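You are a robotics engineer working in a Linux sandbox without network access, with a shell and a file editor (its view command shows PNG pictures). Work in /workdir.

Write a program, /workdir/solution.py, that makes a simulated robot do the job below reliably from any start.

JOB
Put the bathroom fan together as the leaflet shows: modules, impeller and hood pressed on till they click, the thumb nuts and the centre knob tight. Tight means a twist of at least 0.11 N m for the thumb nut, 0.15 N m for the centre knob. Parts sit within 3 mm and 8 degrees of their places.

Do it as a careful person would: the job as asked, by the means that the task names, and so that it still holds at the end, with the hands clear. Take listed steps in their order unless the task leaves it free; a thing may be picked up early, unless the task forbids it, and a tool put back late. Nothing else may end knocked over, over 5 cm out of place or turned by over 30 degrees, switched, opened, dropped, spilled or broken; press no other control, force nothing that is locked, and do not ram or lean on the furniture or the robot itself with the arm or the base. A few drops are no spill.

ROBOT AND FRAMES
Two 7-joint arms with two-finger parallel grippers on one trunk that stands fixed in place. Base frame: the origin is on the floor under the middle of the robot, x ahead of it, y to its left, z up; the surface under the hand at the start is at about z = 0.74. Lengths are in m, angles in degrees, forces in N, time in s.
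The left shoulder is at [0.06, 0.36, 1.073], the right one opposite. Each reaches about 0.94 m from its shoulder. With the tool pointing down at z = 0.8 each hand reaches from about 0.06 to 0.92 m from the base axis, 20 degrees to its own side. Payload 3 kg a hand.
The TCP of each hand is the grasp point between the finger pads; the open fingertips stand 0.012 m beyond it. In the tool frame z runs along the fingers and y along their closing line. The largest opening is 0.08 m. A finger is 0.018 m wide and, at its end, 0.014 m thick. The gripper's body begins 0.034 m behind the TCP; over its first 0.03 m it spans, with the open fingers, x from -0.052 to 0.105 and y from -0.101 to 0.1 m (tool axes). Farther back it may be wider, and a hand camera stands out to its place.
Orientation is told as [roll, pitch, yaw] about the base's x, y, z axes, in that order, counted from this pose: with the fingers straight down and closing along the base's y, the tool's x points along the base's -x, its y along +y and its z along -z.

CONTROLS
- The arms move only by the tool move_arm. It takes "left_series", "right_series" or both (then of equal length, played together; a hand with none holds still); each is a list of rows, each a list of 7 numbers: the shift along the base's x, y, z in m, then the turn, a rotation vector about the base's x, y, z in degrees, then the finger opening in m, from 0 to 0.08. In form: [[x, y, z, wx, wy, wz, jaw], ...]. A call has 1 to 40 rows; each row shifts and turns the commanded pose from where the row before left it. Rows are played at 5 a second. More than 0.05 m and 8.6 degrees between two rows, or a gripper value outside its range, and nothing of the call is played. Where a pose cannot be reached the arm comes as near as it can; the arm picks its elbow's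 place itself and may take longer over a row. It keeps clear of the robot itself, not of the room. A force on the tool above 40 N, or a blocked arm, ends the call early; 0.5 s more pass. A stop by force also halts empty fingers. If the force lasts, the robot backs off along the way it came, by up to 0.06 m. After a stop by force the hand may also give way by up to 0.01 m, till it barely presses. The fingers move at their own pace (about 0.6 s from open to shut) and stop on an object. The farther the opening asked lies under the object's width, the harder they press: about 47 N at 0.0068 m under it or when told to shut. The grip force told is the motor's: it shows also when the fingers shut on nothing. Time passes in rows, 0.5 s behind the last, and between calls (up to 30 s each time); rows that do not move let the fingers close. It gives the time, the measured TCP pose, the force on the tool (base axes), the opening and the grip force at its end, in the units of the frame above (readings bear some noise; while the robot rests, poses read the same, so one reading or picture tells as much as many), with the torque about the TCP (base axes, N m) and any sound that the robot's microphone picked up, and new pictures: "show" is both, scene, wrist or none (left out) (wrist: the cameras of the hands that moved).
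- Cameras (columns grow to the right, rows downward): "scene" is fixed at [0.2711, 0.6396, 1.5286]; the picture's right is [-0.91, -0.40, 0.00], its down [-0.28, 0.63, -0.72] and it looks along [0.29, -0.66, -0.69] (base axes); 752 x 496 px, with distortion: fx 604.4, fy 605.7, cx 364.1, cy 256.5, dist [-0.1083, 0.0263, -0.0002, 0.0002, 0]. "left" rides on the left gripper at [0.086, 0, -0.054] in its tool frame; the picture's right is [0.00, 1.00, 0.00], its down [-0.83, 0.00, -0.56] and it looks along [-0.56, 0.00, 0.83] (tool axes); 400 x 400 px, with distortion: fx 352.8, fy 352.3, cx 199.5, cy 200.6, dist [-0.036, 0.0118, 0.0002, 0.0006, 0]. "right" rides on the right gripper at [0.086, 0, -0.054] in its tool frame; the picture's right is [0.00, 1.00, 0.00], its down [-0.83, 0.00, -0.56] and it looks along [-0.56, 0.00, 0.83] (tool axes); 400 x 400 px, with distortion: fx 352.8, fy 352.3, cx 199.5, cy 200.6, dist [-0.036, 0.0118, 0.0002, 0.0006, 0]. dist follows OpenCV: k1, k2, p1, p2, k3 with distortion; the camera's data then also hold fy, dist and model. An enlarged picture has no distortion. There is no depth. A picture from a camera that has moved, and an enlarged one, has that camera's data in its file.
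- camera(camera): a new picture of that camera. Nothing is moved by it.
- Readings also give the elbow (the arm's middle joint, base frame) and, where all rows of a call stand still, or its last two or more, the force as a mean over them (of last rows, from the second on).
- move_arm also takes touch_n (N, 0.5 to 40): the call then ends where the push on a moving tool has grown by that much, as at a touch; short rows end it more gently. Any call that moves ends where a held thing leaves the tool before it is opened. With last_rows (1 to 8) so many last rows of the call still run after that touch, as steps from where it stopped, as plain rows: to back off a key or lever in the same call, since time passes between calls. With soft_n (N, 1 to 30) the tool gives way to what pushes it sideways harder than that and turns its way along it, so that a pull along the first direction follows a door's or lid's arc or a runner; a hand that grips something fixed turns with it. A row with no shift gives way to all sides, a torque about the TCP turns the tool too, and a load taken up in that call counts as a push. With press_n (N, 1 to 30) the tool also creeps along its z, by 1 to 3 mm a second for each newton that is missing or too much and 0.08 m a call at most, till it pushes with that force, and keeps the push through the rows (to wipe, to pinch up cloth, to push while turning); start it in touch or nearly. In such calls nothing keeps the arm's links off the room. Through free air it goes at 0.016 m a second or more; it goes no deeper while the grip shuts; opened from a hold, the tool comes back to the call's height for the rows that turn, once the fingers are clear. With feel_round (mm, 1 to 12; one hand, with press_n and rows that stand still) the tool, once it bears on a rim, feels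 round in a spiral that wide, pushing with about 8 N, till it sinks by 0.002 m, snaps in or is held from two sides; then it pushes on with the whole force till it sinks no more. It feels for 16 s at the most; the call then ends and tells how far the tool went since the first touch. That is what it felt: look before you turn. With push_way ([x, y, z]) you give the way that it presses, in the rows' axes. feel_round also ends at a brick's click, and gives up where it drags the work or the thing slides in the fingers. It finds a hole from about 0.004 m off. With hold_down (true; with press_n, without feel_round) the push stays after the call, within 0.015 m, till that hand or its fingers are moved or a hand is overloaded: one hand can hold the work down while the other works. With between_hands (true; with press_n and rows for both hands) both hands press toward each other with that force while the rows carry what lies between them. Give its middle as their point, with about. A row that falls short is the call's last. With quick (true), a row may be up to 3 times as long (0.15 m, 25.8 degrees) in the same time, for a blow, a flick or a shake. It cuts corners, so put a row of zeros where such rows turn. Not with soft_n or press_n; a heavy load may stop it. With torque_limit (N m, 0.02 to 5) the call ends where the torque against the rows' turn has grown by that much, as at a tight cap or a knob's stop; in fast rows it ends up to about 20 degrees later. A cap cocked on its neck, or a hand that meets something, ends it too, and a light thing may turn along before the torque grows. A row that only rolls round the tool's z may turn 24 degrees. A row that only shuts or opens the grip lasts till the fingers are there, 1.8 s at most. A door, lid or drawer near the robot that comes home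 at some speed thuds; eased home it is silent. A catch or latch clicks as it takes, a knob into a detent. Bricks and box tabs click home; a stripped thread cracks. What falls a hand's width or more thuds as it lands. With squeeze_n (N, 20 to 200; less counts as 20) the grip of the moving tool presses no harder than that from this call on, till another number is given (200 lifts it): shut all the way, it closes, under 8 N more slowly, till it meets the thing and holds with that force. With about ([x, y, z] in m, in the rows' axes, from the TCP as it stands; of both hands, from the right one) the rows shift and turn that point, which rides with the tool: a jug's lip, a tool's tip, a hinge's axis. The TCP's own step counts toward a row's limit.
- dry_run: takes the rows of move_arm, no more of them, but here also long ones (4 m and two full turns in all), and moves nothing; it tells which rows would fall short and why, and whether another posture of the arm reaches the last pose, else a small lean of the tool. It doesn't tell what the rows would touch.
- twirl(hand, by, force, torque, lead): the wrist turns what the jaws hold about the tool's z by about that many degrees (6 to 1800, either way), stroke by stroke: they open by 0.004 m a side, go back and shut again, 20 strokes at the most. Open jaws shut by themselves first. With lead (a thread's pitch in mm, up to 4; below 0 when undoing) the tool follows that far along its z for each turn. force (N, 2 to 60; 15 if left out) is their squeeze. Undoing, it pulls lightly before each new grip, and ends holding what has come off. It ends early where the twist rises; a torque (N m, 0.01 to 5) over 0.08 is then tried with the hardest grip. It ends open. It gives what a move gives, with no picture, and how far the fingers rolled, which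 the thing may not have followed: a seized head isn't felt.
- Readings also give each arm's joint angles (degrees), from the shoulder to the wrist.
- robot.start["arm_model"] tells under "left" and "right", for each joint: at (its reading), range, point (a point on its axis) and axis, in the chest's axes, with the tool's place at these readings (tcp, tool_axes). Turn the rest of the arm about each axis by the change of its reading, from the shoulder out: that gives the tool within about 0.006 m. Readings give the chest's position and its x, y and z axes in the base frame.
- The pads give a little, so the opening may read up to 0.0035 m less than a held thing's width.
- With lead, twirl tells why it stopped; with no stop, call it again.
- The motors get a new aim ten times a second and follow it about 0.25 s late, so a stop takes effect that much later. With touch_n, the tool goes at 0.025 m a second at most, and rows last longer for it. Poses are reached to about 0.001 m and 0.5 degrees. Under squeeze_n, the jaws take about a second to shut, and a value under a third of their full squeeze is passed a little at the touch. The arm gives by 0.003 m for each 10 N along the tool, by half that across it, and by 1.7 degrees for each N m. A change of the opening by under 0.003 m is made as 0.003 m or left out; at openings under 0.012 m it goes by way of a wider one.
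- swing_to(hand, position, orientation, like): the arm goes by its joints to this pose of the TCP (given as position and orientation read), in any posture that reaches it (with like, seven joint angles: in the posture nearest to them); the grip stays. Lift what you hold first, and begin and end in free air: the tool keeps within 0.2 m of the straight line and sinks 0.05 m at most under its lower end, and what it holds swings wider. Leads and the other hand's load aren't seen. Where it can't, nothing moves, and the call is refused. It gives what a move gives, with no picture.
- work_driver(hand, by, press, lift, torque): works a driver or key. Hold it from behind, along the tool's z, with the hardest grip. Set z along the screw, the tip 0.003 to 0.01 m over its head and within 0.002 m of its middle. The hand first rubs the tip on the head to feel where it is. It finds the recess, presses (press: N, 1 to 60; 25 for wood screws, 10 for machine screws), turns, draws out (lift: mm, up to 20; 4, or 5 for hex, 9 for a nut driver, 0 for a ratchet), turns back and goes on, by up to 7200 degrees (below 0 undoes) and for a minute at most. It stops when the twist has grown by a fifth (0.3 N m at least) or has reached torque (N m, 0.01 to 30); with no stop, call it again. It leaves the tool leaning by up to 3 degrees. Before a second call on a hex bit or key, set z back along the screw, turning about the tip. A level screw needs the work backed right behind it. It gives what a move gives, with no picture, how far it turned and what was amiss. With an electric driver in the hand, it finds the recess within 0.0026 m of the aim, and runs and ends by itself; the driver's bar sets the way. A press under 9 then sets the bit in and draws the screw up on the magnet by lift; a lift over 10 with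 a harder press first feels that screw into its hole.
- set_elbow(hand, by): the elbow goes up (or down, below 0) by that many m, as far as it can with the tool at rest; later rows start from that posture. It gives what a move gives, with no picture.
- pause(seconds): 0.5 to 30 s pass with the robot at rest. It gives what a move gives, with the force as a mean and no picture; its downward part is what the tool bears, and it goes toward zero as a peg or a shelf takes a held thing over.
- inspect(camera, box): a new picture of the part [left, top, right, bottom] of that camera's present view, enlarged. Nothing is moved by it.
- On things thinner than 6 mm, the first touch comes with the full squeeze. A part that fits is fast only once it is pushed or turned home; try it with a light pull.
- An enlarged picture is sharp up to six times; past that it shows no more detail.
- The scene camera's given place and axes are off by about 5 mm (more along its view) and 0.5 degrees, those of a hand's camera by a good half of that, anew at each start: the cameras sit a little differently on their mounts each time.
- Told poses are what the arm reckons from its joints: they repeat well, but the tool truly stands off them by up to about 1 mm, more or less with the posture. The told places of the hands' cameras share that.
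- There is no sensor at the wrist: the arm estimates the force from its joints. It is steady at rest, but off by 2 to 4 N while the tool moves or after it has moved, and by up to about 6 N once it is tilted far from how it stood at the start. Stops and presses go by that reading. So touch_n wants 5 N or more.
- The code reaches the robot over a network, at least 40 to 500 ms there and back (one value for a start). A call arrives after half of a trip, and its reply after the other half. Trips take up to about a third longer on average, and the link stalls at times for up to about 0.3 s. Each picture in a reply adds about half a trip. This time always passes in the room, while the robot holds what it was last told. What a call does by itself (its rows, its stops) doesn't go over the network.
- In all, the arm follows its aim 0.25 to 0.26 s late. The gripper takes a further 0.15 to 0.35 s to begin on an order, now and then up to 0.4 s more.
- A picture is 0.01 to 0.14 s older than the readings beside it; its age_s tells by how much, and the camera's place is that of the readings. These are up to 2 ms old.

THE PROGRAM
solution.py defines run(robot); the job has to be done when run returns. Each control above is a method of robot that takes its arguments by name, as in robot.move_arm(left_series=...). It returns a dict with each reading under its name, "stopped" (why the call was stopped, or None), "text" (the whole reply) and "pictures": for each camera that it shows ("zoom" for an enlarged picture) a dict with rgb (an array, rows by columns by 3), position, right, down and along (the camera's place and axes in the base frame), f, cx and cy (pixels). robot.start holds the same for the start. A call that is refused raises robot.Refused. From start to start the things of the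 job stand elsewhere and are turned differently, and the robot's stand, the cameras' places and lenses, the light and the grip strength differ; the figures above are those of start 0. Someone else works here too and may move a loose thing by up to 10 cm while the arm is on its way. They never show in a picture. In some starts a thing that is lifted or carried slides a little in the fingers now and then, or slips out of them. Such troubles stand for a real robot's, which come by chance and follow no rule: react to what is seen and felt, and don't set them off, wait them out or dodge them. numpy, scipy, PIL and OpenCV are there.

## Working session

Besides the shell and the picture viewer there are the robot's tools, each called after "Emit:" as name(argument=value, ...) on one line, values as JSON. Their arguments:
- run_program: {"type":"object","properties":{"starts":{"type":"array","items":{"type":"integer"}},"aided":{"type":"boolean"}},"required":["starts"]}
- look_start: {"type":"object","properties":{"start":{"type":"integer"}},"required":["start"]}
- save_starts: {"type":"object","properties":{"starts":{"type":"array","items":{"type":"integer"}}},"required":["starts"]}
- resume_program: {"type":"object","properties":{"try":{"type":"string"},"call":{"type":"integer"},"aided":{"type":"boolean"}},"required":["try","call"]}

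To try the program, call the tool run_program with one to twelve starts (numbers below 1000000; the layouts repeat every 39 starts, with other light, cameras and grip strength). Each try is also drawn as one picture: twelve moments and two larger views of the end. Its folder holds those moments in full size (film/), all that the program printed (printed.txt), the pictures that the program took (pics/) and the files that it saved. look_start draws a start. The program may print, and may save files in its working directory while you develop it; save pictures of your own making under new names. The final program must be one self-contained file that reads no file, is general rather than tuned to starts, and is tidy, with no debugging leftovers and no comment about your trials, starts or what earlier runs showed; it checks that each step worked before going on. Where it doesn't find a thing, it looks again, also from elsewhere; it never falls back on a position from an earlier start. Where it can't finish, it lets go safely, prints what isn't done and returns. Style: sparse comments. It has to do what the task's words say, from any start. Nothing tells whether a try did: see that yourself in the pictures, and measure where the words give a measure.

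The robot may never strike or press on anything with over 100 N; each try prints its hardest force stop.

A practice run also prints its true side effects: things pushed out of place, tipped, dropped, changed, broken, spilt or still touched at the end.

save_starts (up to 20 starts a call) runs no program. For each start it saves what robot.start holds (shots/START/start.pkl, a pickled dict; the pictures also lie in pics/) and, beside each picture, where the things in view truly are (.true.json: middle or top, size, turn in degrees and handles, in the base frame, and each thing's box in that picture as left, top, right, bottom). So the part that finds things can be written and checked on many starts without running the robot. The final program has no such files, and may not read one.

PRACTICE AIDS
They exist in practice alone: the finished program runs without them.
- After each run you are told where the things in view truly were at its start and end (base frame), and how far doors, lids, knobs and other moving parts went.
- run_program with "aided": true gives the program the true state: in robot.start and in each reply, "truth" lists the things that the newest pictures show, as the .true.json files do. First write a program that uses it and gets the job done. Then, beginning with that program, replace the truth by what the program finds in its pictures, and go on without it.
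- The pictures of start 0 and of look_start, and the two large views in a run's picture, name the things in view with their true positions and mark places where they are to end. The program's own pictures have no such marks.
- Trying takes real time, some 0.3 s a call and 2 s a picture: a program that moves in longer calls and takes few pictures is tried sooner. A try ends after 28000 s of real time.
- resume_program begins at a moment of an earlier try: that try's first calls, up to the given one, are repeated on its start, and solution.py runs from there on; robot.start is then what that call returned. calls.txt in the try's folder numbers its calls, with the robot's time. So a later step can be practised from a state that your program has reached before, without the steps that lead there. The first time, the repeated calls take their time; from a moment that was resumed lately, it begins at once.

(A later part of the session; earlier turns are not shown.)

View /workdir/tmp/m.png

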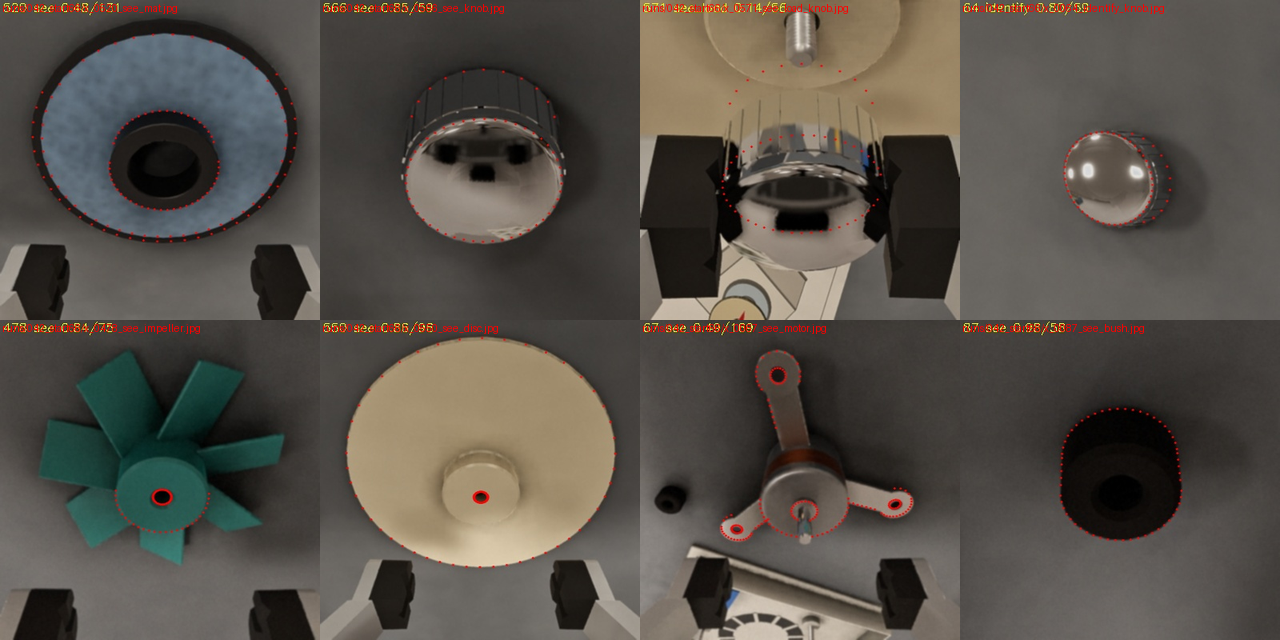

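```bash
cd /workdir; wc -l dev/src/*; cat dev/src/10_geom* dev/src/20_models*
```

```text
  136 dev/src/10_geom.py
  210 dev/src/20_models.py
  219 dev/src/30_vision.py
  163 dev/src/40_arm.py
  128 dev/src/50_plan.py
  333 dev/src/60_bench.py
  323 dev/src/70_job.py
 1512 total
"""Puts the bathroom fan together.

Lengths are in mm and angles in degrees, in the base frame with z counted from the table top.
Poses are 4 x 4 matrices.
"""
import itertools
import re
from collections import namedtuple
from contextlib import suppress
from dataclasses import dataclass, replace

import cv2
import numpy as np
from numpy.linalg import inv, norm
from scipy.spatial import ConvexHull
from scipy.spatial.transform import Rotation

TABLE = np.array([0.0, 0.0, 740.0])
X, Y, Z = np.eye(3)


class Trouble(Exception):
    """A step did not work."""


# ---------------------------------------------------------------- geometry

def shift(x=0.0, y=0.0, z=0.0):
    pose = np.eye(4)
    pose[:3, 3] = x, y, z
    return pose


def turn(x=0.0, y=0.0, z=0.0):
    pose = np.eye(4)
    pose[:3, :3] = cv2.Rodrigues(np.radians([x, y, z]).astype(float))[0]
    return pose


def flat(x, y, z=0.0, yaw=0.0):
    return shift(x, y, z) @ turn(z=yaw)


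DOWN = turn(y=180)


def tool(x, y, z, yaw=0.0, tilt=0.0):
    """A hand pose. A positive tilt lowers the camera's side."""
    return flat(x, y, z, yaw) @ turn(y=-tilt) @ DOWN


def place(pose, points):
    return np.asarray(points, float) @ pose[:3, :3].T + pose[:3, 3]


def place_all(poses, points):
    return points @ poses[:, :3, :3].transpose(0, 2, 1) + poses[:, None, :3, 3]


def spun(pose, angle, centre):
    """A pose turned about the vertical through a point."""
    return flat(*centre[:2], 0, angle) @ shift(*-np.asarray(centre[:2])) @ pose


def level(pose, z):
    return shift(z=z - pose[2, 3]) @ pose


def rotvec(pose):
    return Rotation.from_matrix(pose[:3, :3]).as_rotvec(degrees=True)


def wrap(angle, period=360.0):
    return (angle + period / 2) % period - period / 2


def heading(vector):
    return np.degrees(np.arctan2(vector[..., 1], vector[..., 0]))


def lean(pose):
    return np.degrees(np.arccos(np.clip(pose[..., 2, 2], -1, 1)))


def lying(pose):
    return 45 < lean(pose) < 135


def apart(a, b):
    return norm((a - b)[..., :2], axis=-1)


def excess(value, limit):
    return np.maximum(value - limit, 0)


def spoke(angles):
    a = np.radians(angles)
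    return np.stack([np.cos(a), np.sin(a), 0 * a], -1)


def block(xs, ys, zs):
    return np.array(list(itertools.product(xs, ys, zs)), float)


def lattice(xs, ys, zs, step):
    """Points all over the surface of a block."""
    points = block(*(np.linspace(a, b, int(np.ceil((b - a) / step)) + 1) for a, b in (xs, ys, zs)))
    return points[np.any((points == points.min(0)) | (points == points.max(0)), 1)]


def drum(radius, low, high, at=(0, 0), n=16):
    rim = spoke(np.arange(n) * 360 / n) * radius + (*at[:2], 0)
    return np.vstack([rim + low * Z, rim + high * Z])


class Shape:
    """A body made of convex solids, each given by its corners."""

    def __init__(self, *solids):
        self.solids = solids
        self.faces = [np.unique(ConvexHull(solid).equations.round(4), axis=0) for solid in solids]
        self.corners = np.vstack(solids)
        self.middle = (self.corners.min(0) + self.corners.max(0)) / 2
        self.radius = norm(self.corners - self.middle, axis=1).max()

    def hides(self, pose, points, eye):
        """Which points the body keeps from the eye. Its own skin hides nothing."""
        points, eye = place(inv(pose), points), place(inv(pose), eye)
        hidden = np.zeros(len(points), bool)
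        for faces in self.faces:
            a, b = (p @ faces[:, :3].T + faces[:, 3] + 0.9 for p in (points, eye))
            crossing = a / np.where(a == b, 1, a - b)
            enter = np.where(a > 0, np.where(b > 0, 1, crossing), 0).max(1)
            hidden |= enter < np.where((a <= 0) & (b > 0), crossing, 1).min(1)
        return hidden

# ---------------------------------------------------------------- what the parts look like
# An edge model has one row per sample: point, tangent, outward direction, the normals of the two
# faces that meet there (equal for a marking), and the colour by which inside exceeds outside.

BRIGHT = np.ones(3) / 3
DARK = -BRIGHT
GREEN = np.array([-0.5, 1.0, -0.5])
BLUE = np.array([-0.8, 0.0, 0.8])
WARM = -BLUE
ANY = np.zeros(3)


def samples(points, tangent, out, face, other, colour):
    return np.stack(np.broadcast_arrays(points, tangent, out, face, other, colour), 1).astype(float)


def circle(radius, z, colour, face=None, at=(0, 0), angles=None, inward=False, facing=Z):
    """A marking on a level face or, with face, the outline of a cylinder's end."""
    out = spoke(np.arange(0, 360, 7.5) if angles is None else np.asarray(angles, float))
    points, tangent = out * radius + (*at[:2], z), np.cross(Z, out)
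    if face is None:
        return samples(points, tangent, -out if inward else out, facing, facing, colour)
    return samples(points, tangent, out + face, face, out, colour)


def line(a, b, out, colour, faces=(Z, Z), n=8, margin=0.12):
    a, b = np.array(a, float), np.array(b, float)
    points = a + np.outer(np.linspace(margin, 1 - margin, n), b - a)
    return samples(points, (b - a) / norm(b - a), out, *faces, colour)


def oblong(width, depth, z, colour, face=None, at=(0, 0), n=8, margin=0.12):
    half, rows = np.array([width, depth, 0]) / 2, []
    for out in (X, Y, -X, -Y):
        middle, along = out * half + (*at[:2], z), np.cross(Z, out) * half
        kind = (out, colour, (Z, Z)) if face is None else (out + face, colour, (face, out))
        rows.append(line(middle - along, middle + along, *kind, n, margin))
    return np.vstack(rows)


def cylinder(radius, low, high, colour):
    sides = [line(spoke(a) * radius + low * Z, spoke(a) * radius + high * Z, spoke(a), colour,
                  (spoke(a - 8), spoke(a + 8)), int(3 + (high - low) / 4)) for a in range(0, 360, 15)]
    return np.vstack([circle(radius, high, colour, Z), circle(radius, low, colour, -Z)] + sides)


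def cuboid(xs, ys, zs, colour, bevel=0.0):
    ends, rows = np.array([xs, ys, zs], float), []
    for k, i, j in itertools.product(range(3), (0, 1), (0, 1)):
        u, v = (k + 1) % 3, (k + 2) % 3
        faces = np.eye(3)[u] * (2 * i - 1), np.eye(3)[v] * (2 * j - 1)
        corner = np.eye(3)[u] * ends[u, i] + np.eye(3)[v] * ends[v, j] - bevel * sum(faces)
        a, b = corner + np.outer(ends[k], np.eye(3)[k])
        rows.append(line(a, b, sum(faces), colour, faces, 10))
    return np.vstack(rows)


STUDS = spoke(np.array([90, 210, 330])) * 55
SOCKETS = {"timer module": (-53, 57), "humidity module": (53, 57), "capacitor": (0, -61)}
PITCH = 0.8
TINTS = {"timer module": GREEN, "humidity module": BLUE}


def plate_edges():
    rows = [oblong(163.9, 163.9, 19.9, DARK, n=14), oblong(181.6, 181.6, 0.2, BRIGHT, -Z, n=10),
            circle(13.6, 15.5, WARM, Z, SOCKETS["capacitor"]),
            circle(10.55, 15.5, X, at=SOCKETS["capacitor"], inward=True)]
    for name, tint in TINTS.items():
        rows.append(oblong(25.1, 11, 13.8, DARK, at=SOCKETS[name], n=6, margin=0.2))
        rows.append(oblong(35.7, 21.7, 13.8, tint, Z, SOCKETS[name], 7))
    for a in range(0, 360, 30):
        rows.append(circle(39.8, 4.1, DARK, angles=a + np.linspace(7, 23, 4)))
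        rows.append(circle(25.95, 4.1, DARK, angles=a + np.linspace(8, 22, 3), inward=True))
        for out in (spoke(a + 90), spoke(a - 90)):
            ends = np.outer((26, 40), spoke(a)) + 1.65 * out + 4.8 * Z
            rows.append(line(*ends, out + Z, BRIGHT, (Z, out), 3, 0.25))
    return np.vstack(rows)


def plate_shape():
    walls = [place(turn(z=a), block((82, 84.5), (-84.5, 84.5), (4, 20))) for a in range(0, 360, 90)]
    studs = [drum(radius, 4, top, stud, 8) for stud in STUDS for radius, top in ((7.5, 10), (2.7, 37))]
    sockets = [block((-18, 18), (-11, 11), (4, 14)) + (*SOCKETS[name], 0) for name in TINTS]
    return Shape(block((-91, 91), (-91, 91), (0, 4)), drum(13.6, 4, 15.5, SOCKETS["capacitor"]),
                 *walls, *studs, *sockets)


def motor_edges():
    rows = [circle(20.9, 35.3, ANY, Z), circle(6, 39.4, ANY, angles=range(0, 360, 15))]
    for stud in STUDS:
        a = heading(stud)
        rows.append(circle(3.27, 13.2, DARK, at=stud, angles=range(0, 360, 20)))
        rows.append(circle(9.43, 13.2, BRIGHT, Z, stud, a + np.linspace(-115, 115, 20)))
        rows.append(circle(9.43, 10.5, ANY, -Z, stud, a + np.linspace(-115, 115, 12)))
        for out in (spoke(a + 90), spoke(a - 90)):
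            rows.append(line(*(np.outer((30, 48), spoke(a)) + 7 * out + 13.2 * Z), out + Z, BRIGHT, (Z, out), 6))
    return np.vstack(rows)


def motor_shape():
    arms = [np.vstack([drum(9.4, 10.5, 13.2, stud, 8), drum(5, 10.5, 13.2, n=4)]) for stud in STUDS]
    return Shape(drum(21, 0, 35.3), drum(3, 35, 57.5, n=8), *arms)


def hood_edges():
    out = spoke(np.add.outer(np.arange(0, 360, 45), (12, 22.5, 33)).ravel())
    rows = [oblong(177.7, 177.7, 77.7, BRIGHT, Z, n=24),
            samples(out * 49.6 + 77.8 * Z, np.cross(Z, out), Z - out, Z, -out, BRIGHT)]
    for radius, side in itertools.product((22.2, 29.17, 36.14, 43.1), (out, -out)):
        rows.append(samples(out * radius + side * 1.35 + 78.1 * Z, np.cross(Z, out), Z + side, Z, side, BRIGHT))
    for a, side in itertools.product(range(0, 360, 45), (90, -90)):
        ends = np.outer((25.7, 46.6), spoke(a)) + 1.68 * spoke(a + side) + 78.1 * Z
        rows.append(line(*ends, spoke(a + side) + Z, BRIGHT, (Z, spoke(a + side)), 4, 0))
    return np.vstack(rows)


def module_edges(name):
    return np.vstack([cuboid((-18.05, 18.05), (-11, 11), (8.8, 36), TINTS[name], 0.45),
                      cuboid((-11.9, 11.9), (-4.9, 4.9), (0, 9.1), DARK - TINTS[name] / 2, 0.2)])


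def leaflet_edges():
    foot, top = np.array([-45.0, 0, 0]), np.array([148.0, 0, 265])
    face = (np.cross(top - foot, Y) / norm(top - foot),) * 2
    sides = [line(foot + 210 * out, top + 210 * out, out, BRIGHT, face, 30, 0.02) for out in (Y, -Y)]
    return np.vstack([line(foot - 210 * Y, foot + 210 * Y, foot - top, BRIGHT, face, 30, 0.02), *sides])


def leaflet_shape():
    slope = np.linspace((-45, 0), (148, 265), 7)
    return Shape(*(np.vstack([block([x], (-210, 210), (0, z)) for x, z in pair]) for pair in zip(slope, slope[1:])))


# Tones are logarithms of brightness, red over blue and green over both, relative to the table,
# followed by how much each may vary.
TABLE_TONE = (0, 0, 0, 0.35, 0.05, 0.05)
WHITE = (0.55, 0.07, 0, 0.2, 0.06, 0.05)
SLOTTED = (0.05, 0.07, 0, 0.5, 0.07, 0.05)
STEEL = (0.22, 0.09, 0, 0.25, 0.04, 0.05)
BLACK = (-1.1, 0.05, 0, 0.45, 0.15, 0.1)


@dataclass(eq=False)
class Kind:
    name: str
    shape: Shape
    edges: np.ndarray
    patches: tuple           # the height at which they are seen, then rings: inner and outer radius, tone
    period: int = 0          # the turn after which it is the same again; 0 if round
    count: int = 1
    grip: float = 0.0        # height of the TCP on it
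    widths: tuple = ()       # where it is held, along its x, y and z
    squeeze: float = 40.0
    soft: bool = False       # goes oval in the grip
    rests: tuple = (np.eye(4),)
    falls: tuple = ()        # further ways in which it may lie after a fall


def drum_falls(radius, height, two_faced=False):
    """On its side and, where that makes a difference, upside down."""
    side, over = shift(z=radius) @ turn(x=90) @ shift(z=-height / 2), shift(z=height) @ turn(x=180)
    return (side, over) if two_faced else (side,)


def module(name, tone):
    shape = Shape(block((-18, 18), (-11, 11), (8.8, 36)), block((-12, 12), (-5, 5), (0, 8.8)))
    rests = np.eye(4), shift(z=11) @ turn(x=90) @ shift(z=-22), shift(z=18) @ turn(y=90) @ shift(z=-22)
    return Kind(name, shape, module_edges(name), (18, (0, 11, tone), (32, 38, TABLE_TONE)), 180,
                grip=33, widths=(36, 22, 36), squeeze=200, rests=rests)


PLATE = Kind("back plate", plate_shape(), plate_edges(),
             (4, (0, 21, WHITE), (29, 37, (-0.2, 0.07, 0, 0.35, 0.07, 0.05)), (44, 70, WHITE),
              (115, 140, TABLE_TONE)), 360)
HOOD = Kind("hood", Shape(block((-89, 89), (-89, 89), (0, 78)), drum(15, 78, 97), drum(3, 97, 122, n=8)),
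            hood_edges(), (78, (22, 47, (0.15, 0.07, 0, 0.25, 0.07, 0.05)), (55, 84, WHITE), (130, 160, TABLE_TONE)),
            90, grip=95, widths=(30, 30), squeeze=200)
LEAFLET = Kind("leaflet", leaflet_shape(), leaflet_edges(), (), 360)
DISC = Kind("front disc", Shape(drum(72, 0, 3, n=24), drum(20, 3, 16)),
            np.vstack([circle(71.6, 3, BRIGHT, Z), circle(71.6, 0, WARM, -Z), circle(3.58, 16, DARK)]),
            (3, (24, 66, (0.53, 0.19, 0.03, 0.2, 0.06, 0.05)), (77, 84, TABLE_TONE)), grip=18, widths=(40, 40))
MAT = Kind("filter mat", Shape(drum(60, 0, 4.2, n=24), drum(24, 4, 15)),
           np.vstack([circle(60, 4.2, DARK, Z), circle(55.9, 4.2, BRIGHT), circle(24, 15, DARK, Z),
                      circle(24, 4.2, DARK, -Z)]),
           (8, (0, 21, BLACK), (30, 50, (0.3, -0.18, 0, 0.2, 0.07, 0.05))), grip=18, widths=(48, 48))
IMPELLER = Kind("impeller", Shape(drum(17, 0, 25.3), drum(48, 0, 14.5)),
                np.vstack([circle(3.37, 24.9, DARK), circle(17, 24.9, ANY, Z)]),
                (16, (0, 38, (-0.12, -0.68, 0.38, 0.35, 0.2, 0.12))), grip=28.5, widths=(34, 34), squeeze=200)
MOTOR = Kind("motor", motor_shape(), motor_edges(), (35, (0, 19, STEEL), (36, 46, TABLE_TONE)), 120,
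             grip=28, widths=(42, 42))
TIMER = module("timer module", (-0.08, -0.08, 0.52, 0.35, 0.12, 0.15))
HUMIDITY = module("humidity module", (-0.03, -0.8, 0.02, 0.35, 0.22, 0.1))
CAPACITOR = Kind("capacitor", Shape(drum(10, 0, 34)),
                 np.vstack([cylinder(9.9, 1.3, 32.7, WARM), circle(7, 34.2, DARK)]),
                 (22, (0, 9, (-0.15, 1.0, 0, 0.4, 0.4, 0.08)), (28, 34, TABLE_TONE)), grip=34, widths=(20, 20, 34),
                 falls=drum_falls(10, 34, True))
NUT = Kind("thumb nut", Shape(drum(10, 0, 12)),
           np.vstack([cylinder(10.05, 0.6, 11.3, WARM), circle(2.65, 11.6, DARK, Z)]),
           (9, (0, 8, (-0.06, 0.8, 0.22, 0.4, 0.3, 0.08)), (16, 21, TABLE_TONE)), count=3, grip=14, widths=(20, 20, 12),
           falls=drum_falls(10, 12))
BUSH = Kind("rubber bush", Shape(drum(8, 0, 10)), cylinder(7.95, 0.9, 9.1, DARK),
            (6, (0, 6, BLACK), (14, 19, TABLE_TONE)), count=3, grip=13.5, widths=(16, 16, 10),
            squeeze=20, soft=True, falls=drum_falls(8, 10))
KNOB = Kind("centre knob", Shape(drum(13, 0, 14.6)),
            np.vstack([circle(12.5, 14.6, BRIGHT), circle(12.7, 0.3, ANY, -Z, angles=range(0, 360, 15)),
                       circle(12.6, 0, ANY, facing=-Z), circle(2.7, 0, DARK, facing=-Z, angles=range(0, 360, 15))]),
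            (15, (0, 10, STEEL), (19, 24, TABLE_TONE)), grip=16, widths=(26, 26, 17), falls=drum_falls(13, 17.5, True))
LANDMARKS = (PLATE, HOOD, LEAFLET)
KINDS = (*LANDMARKS, DISC, MAT, IMPELLER, TIMER, HUMIDITY, CAPACITOR, NUT, BUSH, MOTOR, KNOB)
```

```bash
cd /workdir; cat dev/src/30_vision*
```

```text
# ---------------------------------------------------------------- measuring in pictures

Fit = namedtuple("Fit", "pose support seen")
GRID = np.stack(np.meshgrid(np.arange(260, 1160, 2), np.arange(-800, 800, 2), [0]), -1)[:, :, 0]


def camera_pose(picture):
    u, _, v = np.linalg.svd(np.array([picture[k] for k in ("right", "down", "along")], float).T)
    pose = shift(*(np.array(picture["position"]) * 1000 - TABLE))
    pose[:3, :3] = u @ v
    return pose


class View:
    """An undistorted picture, its camera, and the shapes and poses of what may stand in the way."""

    def __init__(self, picture, mount, blockers):
        self.told = camera_pose(picture)
        self.pose = self.told @ mount
        self.f, self.centre = picture["f"], np.array([picture["cx"], picture["cy"]])
        self.image = cv2.GaussianBlur(picture["rgb"].astype(np.float32), (0, 0), 0.8)
        self.size = np.array(self.image.shape[1::-1])
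        self.blockers = blockers

    def project(self, points):
        local = (points - self.pose[:3, 3]) @ self.pose[:3, :3]
        return local[..., :2] / np.maximum(local[..., 2:], 1.0) * self.f + self.centre

    def scale(self, point):
        return self.f / norm(point - self.pose[:3, 3])

    def shows(self, pixels):
        return np.all((pixels > 3) & (pixels < self.size - 4), -1)

    def uncovered(self, floor=0.0):
        """Marks the pixels that show nothing known above some height."""
        mask = np.ones(self.image.shape[:2], np.float32)
        for shape, pose in self.blockers:
            for solid in (place(pose, solid) for solid in shape.solids):
                if solid[:, 2].max() > floor + 1:
                    solid[:, 2] = np.maximum(solid[:, 2], floor)
                    pixels = np.clip(self.project(solid), -9000, 9000)
                    cv2.fillConvexPoly(mask, cv2.convexHull(pixels.round().astype(np.int32)), 0)
        return cv2.erode(mask, np.ones((3, 3)))


def sample(image, pixels):
    pixels = pixels.astype(np.float32)
    return cv2.remap(image, pixels[..., 0], pixels[..., 1], cv2.INTER_LINEAR, borderMode=cv2.BORDER_REPLICATE)


def ring_mean(values, inner, outer):
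    """The mean of values on the grid over a ring about each place."""
    steps = np.arange(-(outer // 2), outer // 2 + 1) * 2
    distance = np.hypot(*np.meshgrid(steps, steps))
    ring = ((distance >= inner) & (distance <= outer)).astype(np.float32)
    return cv2.filter2D(values, -1, ring / ring.sum())


def peaks(score, least, spacing, most):
    found = []
    while len(found) < most and score.max() > least:
        found.append(GRID.reshape(-1, 3)[score.argmax()])
        score = score * (apart(GRID, found[-1]) >= spacing)
    return found


def candidates(view, kind):
    """Places on the table where the picture has a kind's colours, the likeliest first."""
    free = view.uncovered()
    tones = np.log(view.image + 12) @ np.array([BRIGHT, (1, 0, -1), GREEN], np.float32).T
    half = len(free) // 2
    far = tones[half:][free[half:] > 0]
    if not len(far):
        return []
    low, high = np.percentile(far[:, 0], (10, 45))
    tones -= np.median(far[(far[:, 0] >= low) & (far[:, 0] <= high)], 0)
    z, *rings = kind.patches
    pixels = view.project(GRID + z * Z)
    shown, score = sample(free, pixels) * view.shows(pixels), 1.0
    for inner, outer, tone in rings:
        like = np.exp(-0.5 * np.sum(((tones - tone[:3]) / tone[3:]) ** 2, 2)).astype(np.float32)
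        seen, alike = (ring_mean(part, inner, outer) for part in (shown, shown * sample(like, pixels)))
        score = score * np.maximum(alike, 0) / np.maximum(seen, 0.4 if tone is TABLE_TONE else 0.85)
    return peaks(score ** (1 / len(rings)), 0.3, kind.shape.radius + 4, kind.count + 1)


def oddities(view, kind, floor, exposed):
    """Places on a level surface where the picture has edges that nothing known accounts for."""
    slope = np.hypot(*np.gradient(np.log(view.image + 12), axis=(0, 1))).max(2)
    busy = np.clip(slope - 0.03, 0, 0.2) * cv2.erode(view.uncovered(floor), np.ones((7, 7)))
    pixels = view.project(GRID + floor * Z)
    busy = sample(busy, pixels) * view.shows(pixels) * cv2.erode(exposed.astype(np.float32), np.ones((5, 5)))
    return [spot + floor * Z for spot in peaks(ring_mean(busy, 0, kind.shape.radius), 0.006, kind.shape.radius + 14, 7)]


def visible(view, kind, pose):
    """The model's samples that the camera sees, with their pixels and outward normals there."""
    eye, points = view.pose[:3, 3], place(pose, kind.edges[:, 0])
    tangent, out, face, other = np.moveaxis(kind.edges[:, 1:5] @ pose[:3, :3].T, 1, 0)
    sight = (points - eye) / norm(points - eye, axis=1, keepdims=True)
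    a, b = np.sum(sight * face, 1), np.sum(sight * other, 1)
    pixels = view.project(points)
    keep = np.where(np.all(face == other, 1), a < -0.1, a * b < 0) & view.shows(pixels)
    for shape, at in [(kind.shape, pose), *view.blockers]:
        near = keep & (norm(np.cross(sight, place(at, shape.middle) - eye), axis=1) < shape.radius)
        if near.any():
            keep[near] = ~shape.hides(at, points[near], eye)
    along = view.project(points + 0.1 * tangent) - pixels
    normals = along[:, ::-1] * (1, -1) / (norm(along, axis=1, keepdims=True) + 1e-9)
    normals *= np.sign(np.sum(normals * (view.project(points + 0.1 * out) - pixels), 1))[:, None]
    return kind.edges[keep], pixels[keep], normals[keep]


def contrast(step, colours):
    """Strength of a colour step (samples x trials x rgb) in the sense that each sample expects."""
    signed = np.einsum("nsk,nk->ns", step, colours)
    return np.where(colours.any(1)[:, None], signed, norm(step, axis=2) / 2)


def match(view, kind, pose, window):
    """Looks across each visible sample for its edge. Gives model points, pixels found, normals, count."""
    edges, pixels, normals = visible(view, kind, pose)
    if not len(edges):
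        return np.zeros((0, 3)), np.zeros((0, 2)), np.zeros((0, 2)), 0
    steps = np.arange(-window - 1, window + 1.01, 0.5)
    track = pixels[:, None] + normals[:, None] * steps[:, None]
    aside = normals[:, None, ::-1] * (1.5, -1.5)
    profile = sum(sample(view.image, track + k * aside) for k in (-1, 0, 1)) / 3
    strength = contrast(profile[:, :-2] - profile[:, 2:], edges[:, 5])
    best = np.argmax(strength[:, 1:-1], 1) + 1
    a, b, c = (strength[np.arange(len(best)), best + k] for k in (-1, 0, 1))
    offset = steps[best + 1] + 0.25 * np.clip((a - c) / np.minimum(a - 2 * b + c, -1e-6), -2, 2)
    good = (b > 2.0) & (b >= a) & (b >= c)
    return edges[good, 0], (pixels + normals * offset[:, None])[good], normals[good], len(edges)


def nudge(step):
    return shift(*step[:3]) @ turn(*step[3:])


def adjust(misses, start, spread, width):
    """Robust Gauss-Newton on misses(x), with x held near zero by its expected spread."""
    x, free = start.copy(), np.flatnonzero(spread)
    for _ in range(3):
        miss = misses(x)
        slope = np.stack([(misses(x + 0.01 * np.eye(len(x))[k]) - miss) / 0.01 for k in free], 1)
        weight = 0.3 / (1 + (miss / width) ** 2) / width ** 2
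        prior = 1 / spread[free] ** 2
        x[free] -= np.linalg.solve(slope.T @ (slope * weight[:, None]) + np.diag(prior),
                                   slope.T @ (weight * miss) + prior * x[free])
    return x


def fit(view, kind, pose, spread, reach=2.0, frame=None):
    """Refines a pose that is within reach mm. spread: how far it may shift and turn in frame's axes."""
    middle = place(pose, kind.shape.middle)
    frame = shift(*middle) if frame is None else frame
    spread, x, rest, scale = np.array(spread, float), np.zeros(6), inv(frame) @ pose, view.scale(middle)

    def moved(x):
        return frame @ nudge(x) @ rest

    def misses(x):
        return np.sum((view.project(place(moved(x), points)) - pixels) * normals, 1)

    for window in np.geomspace(max(3.0, reach * scale), max(2.5, 0.4 * scale), 5):
        points, pixels, normals, seen = match(view, kind, moved(x), window)
        x = adjust(misses, x, spread, max(0.6, window / 4))
    return Fit(moved(x), np.sum(np.abs(misses(x)) < max(1.0, 0.25 * scale)) / max(seen, 1), seen)


def snap(view, kind, poses, reach):
    """The best of some poses, each tried at level shifts of up to reach mm."""
    scale = view.scale(poses[0][:3, 3])
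    blur = max(1.0, reach * scale / 12)
    image = cv2.GaussianBlur(view.image, (0, 0), blur * 0.7)
    grid = np.arange(-reach, reach + 0.01, blur / scale)
    offsets = np.stack(np.meshgrid(grid, grid, [0.0]), -1).reshape(-1, 3)
    best = (-np.inf, poses[0])
    for pose in poses:
        shown, _, normals = visible(view, kind, pose)
        if len(shown) < 8:
            continue
        shown, normals = shown[::1 + len(shown) // 120], normals[::1 + len(shown) // 120, None]
        pixels = view.project(place(pose, shown[:, 0])[:, None] + offsets)
        step = sample(image, pixels - normals * blur) - sample(image, pixels + normals * blur)
        score = (np.tanh(contrast(step, shown[:, 5]) / 20) * view.shows(pixels)).sum(0) / (len(shown) + 8)
        if score.max() > best[0]:
            best = (score.max(), shift(*offsets[score.argmax()]) @ pose)
    return best[1]


def settle(view, kind, poses, reach):
    """Finds a thing that rests at its known height, within reach mm of one of some poses."""
    pose = snap(view, kind, poses, reach)
    if reach > 25:
        pose = snap(view, kind, [spun(pose, a, pose[:3, 3]) for a in range(-6, 7, 2)], reach / 6)
    return fit(view, kind, pose, (5, 5, 0.05, 0, 0, 3 if kind.period or lying(pose) else 0), 2 + reach / 40)


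def calibrate(views, kind, pose, mount):
    """The camera's true seat on its mount, from several views of one thing that stands on the table."""
    spread = np.array([3, 3, 3, 0.3, 0.3, 0.3] + [9, 9, 0, 0, 0, 9] + [0.25, 0.25, 0.25] * len(views), float)
    x = np.concatenate([mount[:3, 3], rotvec(mount), np.zeros(len(spread) - 6)])
    own = [fit(view, kind, snap(view, kind, [pose], 12), (5, 5, 5, 0.5, 0.5, 2), 3.0).pose for view in views]
    found = [match(view, kind, at, 2.5) for view, at in zip(views, own)]

    def misses(x):
        rows = []
        for view, (points, pixels, normals, _), error in zip(views, found, x[12:].reshape(-1, 3)):
            view.pose = shift(*error) @ view.told @ nudge(x[:6])
            rows.append(np.sum((view.project(place(pose @ nudge(x[6:12]), points)) - pixels) * normals, 1))
        return np.concatenate(rows)

    for width in (8.0, 2.0, 0.6):
        x = adjust(misses, x, spread, width)
    return nudge(x[:6]), pose @ nudge(x[6:12]), np.median(np.abs(misses(x)))
```

```bash
cd /workdir; cat dev/src/40_arm* dev/src/50_plan*
```

```text
# ---------------------------------------------------------------- one arm

CAMERA = np.array([[0, -0.828, -0.5607, 86], [1, 0, 0, 0], [0, -0.5607, 0.828, -54], [0, 0, 0, 1]])
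STRETCH = 712.0     # the farthest that the wrist gets from the shoulder
SWING = 150.0       # how far the hand turns either way from the middle of its range
FINGER = lattice((-9.5, 9.5), (-1, 16), (-10, 12), 4.5), lattice((-12, 12), (3, 27), (-35, -10), 8)
BODY = np.vstack([lattice((-22, 22), (-104, 104), (-50, -35), 10), lattice((-32, 32), (-104, 104), (-105, -50), 12),
                  lattice((-54, -30), (-45, 45), (-82, -46), 10), lattice((-45, 45), (-45, 45), (-200, -105), 18),
                  place(CAMERA, lattice((-24, 24), (-13, 13), (-26, 0), 9))])


def fingers(gap):
    return [(solid + Y * gap / 2) * (1, side, 1) for solid in FINGER for side in (1, -1)]


class Arm:
    def __init__(self, robot, side):
        self.robot, self.side = robot, side
        self.sign = 1 if side == "left" else -1
        self.shoulder = np.array([60.0, 360 * self.sign, 333])
        self.lens = robot.start["pictures"].get(side) or robot.camera(camera=side)["pictures"][side]
        self.mount = np.eye(4)
        self.heard = ""
        self.load, self.hold, self.width = None, None, 0.0
        self.take(robot.start)
        self.aim, self.jaw = self.pose, 80.0
        self.camera = inv(self.pose) @ camera_pose(self.lens)

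    def take(self, reply):
        self.pose = shift(*(np.array(reply[self.side + "_position"]) * 1000 - TABLE))
        self.pose[:3, :3] = Rotation.from_euler("xyz", reply[self.side + "_orientation"], degrees=True).as_matrix()
        self.pose = self.pose @ DOWN
        self.gap = reply[self.side + "_finger_gap"] * 1000
        self.force = np.array(reply[self.side + "_wrist_force"])
        self.twist = reply[self.side + "_wrist_torque"][2]
        self.joints = np.array(reply[self.side + "_joint angles"])
        self.stop = reply["stopped"] or ("out of reach" if "out of reach" in reply["text"] else None)
        self.heard += " ".join(row for row in reply["text"].split("\n") if "heard" in row)
        self.carry()

    def carry(self):
        if self.load:
            self.load.pose = self.pose @ self.hold

    @property
    def at(self):
        return self.pose[:3, 3]

    @property
    def holding(self):
        return -6 < self.gap - self.width < 2

    @property
    def wound_up(self):
        return abs(self.joints[2]) > 80 or abs(self.joints[4]) > 110

    @property
    def level_frame(self):
        """A level frame at the TCP with y along the fingers' closing line."""
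        return flat(*self.at, heading(self.pose[:3, 1]) - 90)

    def middle_yaw(self, poses):
        return heading(poses[..., :3, 3] - self.shoulder) - 45 * self.sign

    def yaw(self, poses):
        """The turn about the vertical, counted so that the wrist never passes through its stop."""
        upright, middle = poses @ DOWN, self.middle_yaw(poses)
        angle = np.arctan2(upright[..., 1, 0] - upright[..., 0, 1], upright[..., 0, 0] + upright[..., 1, 1])
        return middle + wrap(np.degrees(angle) - middle)

    def wrist(self, poses):
        axis = poses[..., :3, 2]
        flange = poses[..., :3, 3] - 207 * axis
        out = flange - self.shoulder
        out -= np.sum(out * axis, -1, keepdims=True) * axis
        return flange - 88 * out / norm(out, axis=-1, keepdims=True)

    def stretch(self, poses):
        return norm(self.wrist(poses) - self.shoulder, axis=-1)

    def drawn_in(self, pose):
        """The pose, or one nearer to the shoulder if it is out of reach."""
        return shift(*spoke(heading(self.shoulder - pose[:3, 3])) * 1.15 * excess(self.stretch(pose), STRETCH)) @ pose

    def between(self, a, b, pace=45.0):
        """Poses from a to b, a row apart."""
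        a, b = (np.r_[p[:3, 3], self.yaw(p), rotvec(turn(z=-self.yaw(p)) @ p @ DOWN)] for p in (a, b))
        n = int(np.ceil(max(1, norm((b - a)[:3]) / pace, norm((b - a)[3:]) / 8)))
        return [flat(*v[:4]) @ turn(*v[4:]) @ DOWN for v in np.linspace(a, b, n + 1)[1:]]

    def play(self, poses, **options):
        """Moves through poses. Tells whether the last one was reached without a stop."""
        rows = [np.r_[(b - a)[:3, 3] / 1000, rotvec(b @ inv(a)), self.jaw / 1000].round(7).tolist()
                for a, b in zip([self.aim, *poses], poses)]
        for first in range(0, len(rows), 40):
            self.take(self.robot.move_arm(**{self.side + "_series": rows[first:first + 40]}, **options))
            if self.stop:
                self.aim = self.pose
                return False
        self.aim = poses[-1]
        return True

    def go(self, *goals, pace=45.0, **options):
        """Moves through free air."""
        path = sum((self.between(a, b, pace) for a, b in zip([self.aim, *goals], goals)), [self.aim])
        if not self.play(path[1:], **options):
            trouble = Trouble(f"the {self.side} hand was stopped: {self.stop}")
            if self.stop == "out of reach":
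                near = np.argmin([norm((pose - self.pose) * (100, 100, 100, 1)) for pose in path])
                self.play(self.between(self.pose, path[near]) + path[near::-1])
            raise trouble
        # The readings scatter about the commanded pose, so half the difference is taken for drift.
        self.aim = self.aim @ nudge(np.r_[(inv(self.aim) @ self.pose)[:3, 3], rotvec(inv(self.aim) @ self.pose)] / 2)

    def feel(self, goal, force=7.0):
        """Moves until it touches something. Tells whether it did."""
        return not self.play(self.between(self.aim, goal, 2.2), touch_n=force)

    def roll(self, angle, pace, **options):
        """Turns the upright hand about its own axis."""
        steps = np.linspace(0, angle, int(abs(angle) / pace + 0.999) + 1)[1:]
        return not len(steps) or self.play([self.aim @ turn(z=-step) for step in steps], **options)

    def grip(self, opening, **options):
        self.jaw = opening
        self.play([self.aim], **options)

    def unwind(self):
        """Brings the shoulder back to its usual posture, with the hand ending where it is."""
        like = [-self.sign * heading(self.at - self.shoulder), 15, 0, 110, 0, 55, self.joints[6]]
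        orientation = Rotation.from_matrix((self.pose @ DOWN)[:3, :3]).as_euler("xyz", degrees=True)
        with suppress(self.robot.Refused):
            self.take(self.robot.swing_to(hand=self.side, position=((self.at + TABLE) / 1000).tolist(),
                                          orientation=orientation.tolist(), like=np.round(like, 1).tolist()))
            self.aim = self.pose

    def twirl(self, angle, torque):
        """Screws down what is between the fingers, and backs off. Gives the angle and whether the torque was met."""
        reply = self.robot.twirl(hand=self.side, by=angle, torque=torque, lead=PITCH)
        self.take(reply)
        self.aim, self.jaw = self.pose, self.gap
        rolled = re.search(r"fingers rolled: (-?[\d.]+)", reply["text"])
        reached = "twist" in (self.stop or "")
        self.play([shift(z=25) @ self.aim])
        self.roll(-self.sign * (self.joints[6] + 45), 20)
        return float(rolled[1]) if rolled else 0.0, reached

    def picture(self, point=None, radius=None):
        """The whole picture, or an enlargement about a point."""
        size = np.array(self.lens["rgb"].shape[1::-1])
        box = np.r_[0, 0, size]
        if point is not None:
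            local = place(inv(self.pose @ self.camera @ self.mount), point)
            local[2] = max(local[2], 1.0)
            half = np.clip(self.lens["f"] * radius / local[2], 34, size.min() / 2)
            middle = local[:2] / local[2] * self.lens["f"] + (self.lens["cx"], self.lens["cy"])
            middle = np.clip(middle, half, size - half)
            box = np.r_[middle - half, middle + half]
        picture = self.robot.inspect(camera=self.side, box=box.round().astype(int).tolist())["pictures"]["zoom"]
        self.pose = camera_pose(picture) @ inv(self.camera)
        self.carry()
        return picture

# ---------------------------------------------------------------- where the hands can go

@dataclass(eq=False)
class Thing:
    kind: Kind
    pose: np.ndarray
    mounted: bool = False

    @property
    def middle(self):
        return place(self.pose, self.kind.shape.middle * Z)

    @property
    def corners(self):
        return place(self.pose, self.kind.shape.corners)

    @property
    def outline(self):
        ring = cv2.convexHull(self.corners[:, :2].astype(np.float32))[:, 0]
        sides = zip(ring, np.roll(ring, 1, 0))
        return np.vstack([np.linspace(a, b, int(norm(b - a) / 12) + 1, endpoint=False) for a, b in sides])


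CELL, CORNER, CELLS = 2.0, np.array([100, -900]), np.array([600, 900])


def cells(points):
    return np.stack([(points[..., k] - CORNER[k]) / CELL for k in (0, 1)], -1).astype(np.float32)


def read(values, points):
    """What a map of the table holds at some points."""
    rows = cells(points).reshape(len(points), -1, 2)
    return cv2.remap(values, rows, None, cv2.INTER_NEAREST).reshape(points.shape[:-1])


def solids(things):
    return [place(thing.pose, solid) for thing in things for solid in thing.kind.shape.solids]


def chart(bodies):
    """A map of the table with the height of the highest solid at each place."""
    heights = np.zeros(CELLS[::-1], np.float32)
    for solid in sorted(bodies, key=lambda solid: solid[:, 2].max()):
        cv2.fillConvexPoly(heights, cv2.convexHull(cells(solid).round().astype(np.int32)), float(solid[:, 2].max()))
    return heights


def distances(marked):
    return cv2.distanceTransform((~marked).astype(np.uint8), cv2.DIST_L2, 5) * CELL


class Relief:
    """The heights of some things, also widened by margins."""

    def __init__(self, things):
        disc = cv2.getStructuringElement(cv2.MORPH_ELLIPSE, (7, 7))
        self.wide = {0: chart(solids(things))}
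        for narrow, margin in ((0, 6), (6, 12), (12, 60)):
            self.wide[margin] = cv2.dilate(self.wide[narrow], disc, iterations=(margin - narrow) // 6)

    def clearance(self, points, margin):
        return (points[..., 2] - read(self.wide[margin], points)).min(-1)

    def under_forearm(self, arm, poses):
        wrist = arm.wrist(poses)
        return self.clearance(wrist[:, None] + (arm.shoulder - wrist)[:, None] * [[0], [0.1], [0.2]], 60) - 55

    def costs(self, arm, poses, opening):
        """How awkward some hand poses are; infinite for those that are out of reach or in something."""
        stretch, swing = arm.stretch(poses), np.abs(arm.yaw(poses) - arm.middle_yaw(poses))
        across = -arm.sign * poses[:, 1, 3]
        cost = (lean(poses @ DOWN) / 7) ** 2 + excess(stretch, 670) / 2 + swing / 60 + excess(across, 60) / 10
        cramp = 300 - apart(arm.wrist(poses), arm.shoulder)
        cost += excess(cramp, 0) / 2
        cost[(stretch > STRETCH) | (swing > SWING) | (across > 240) | (cramp > 70)] = np.inf
        left = np.isfinite(cost)
        if not left.any():
            return cost
        tips, body = (place_all(poses[left], points) for points in (np.vstack(fingers(opening)), BODY))
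        outer = place_all(poses[left], np.vstack(fingers(opening + 12)))
        hit = (self.clearance(tips, 0) < 0.5) | (self.clearance(body, 6) < 4) | (self.under_forearm(arm, poses[left]) < 0)
        cost[left] += np.where(hit, np.inf, 12 * (self.clearance(outer, 6) < 0.5) + 12 * (self.clearance(body, 12) < 9))
        return cost

    def lift(self, arm, poses):
        """By how much each of some poses has to rise for the hand and its load to pass over everything."""
        points = [BODY, *fingers(max(arm.jaw, arm.gap))]
        if arm.load:
            corners = arm.load.kind.shape.corners
            points.append(place(arm.hold, lattice(*zip(corners.min(0), corners.max(0)), 14)))
        return 14 - np.minimum(self.clearance(place_all(poses, np.vstack(points)), 12), self.under_forearm(arm, poses))


def tilted(point, yaws, tilts=(-52, -46, -40, -33, -26, *range(-20, 21, 5), 26, 33)):
    """Hand poses whose fingertips reach down to a point."""
    return np.array([tool(*point[:2], point[2] + spoke(abs(tilt)) @ (12, 9, 0), yaw, tilt)
                     for yaw in yaws for tilt in tilts])


def grasps(thing):
    """Groups of hand poses that hold a thing, each with the width between the fingers."""
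    kind, pose = thing.kind, thing.pose
    upright = lean(pose) < 45
    if upright and kind.widths[0] == kind.widths[1]:
        return [(tilted(place(pose, Z * (kind.grip - 12)), range(0, 360, 10)), kind.widths[0])]
    groups = []
    for k, width in enumerate(kind.widths):
        if abs(pose[2, k]) < 0.3:
            point = place(pose, Z * (kind.grip - 12))
            if not upright:
                point = place(pose, Z * kind.widths[2] * (0.5 if k == 2 else 0.87))
                point[2] = max(point[2] - 6.5, thing.corners[:, 2].min() + 1.5)
            groups.append((tilted(point, heading(pose[:3, k]) + np.array([90, -90])), width))
    return groups


def raised(thing, angle):
    """A thing's pose on the table at the origin, turned towards upright by some angle."""
    axis = np.cross(thing.pose[:3, 2], Z) if lying(thing.pose) else thing.pose[:3, 0]
    tipped = Thing(thing.kind, turn(*angle * axis / norm(axis)) @ thing.pose)
    return shift(*-tipped.middle[:2], -tipped.corners[:, 2].min()) @ tipped.pose


def turns(pose, kind, period=None):
    """A pose in each of the turns that make no difference."""
    return np.array([spun(pose, a, pose[:3, 3]) for a in range(0, 360, period or kind.period or 15)])
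```

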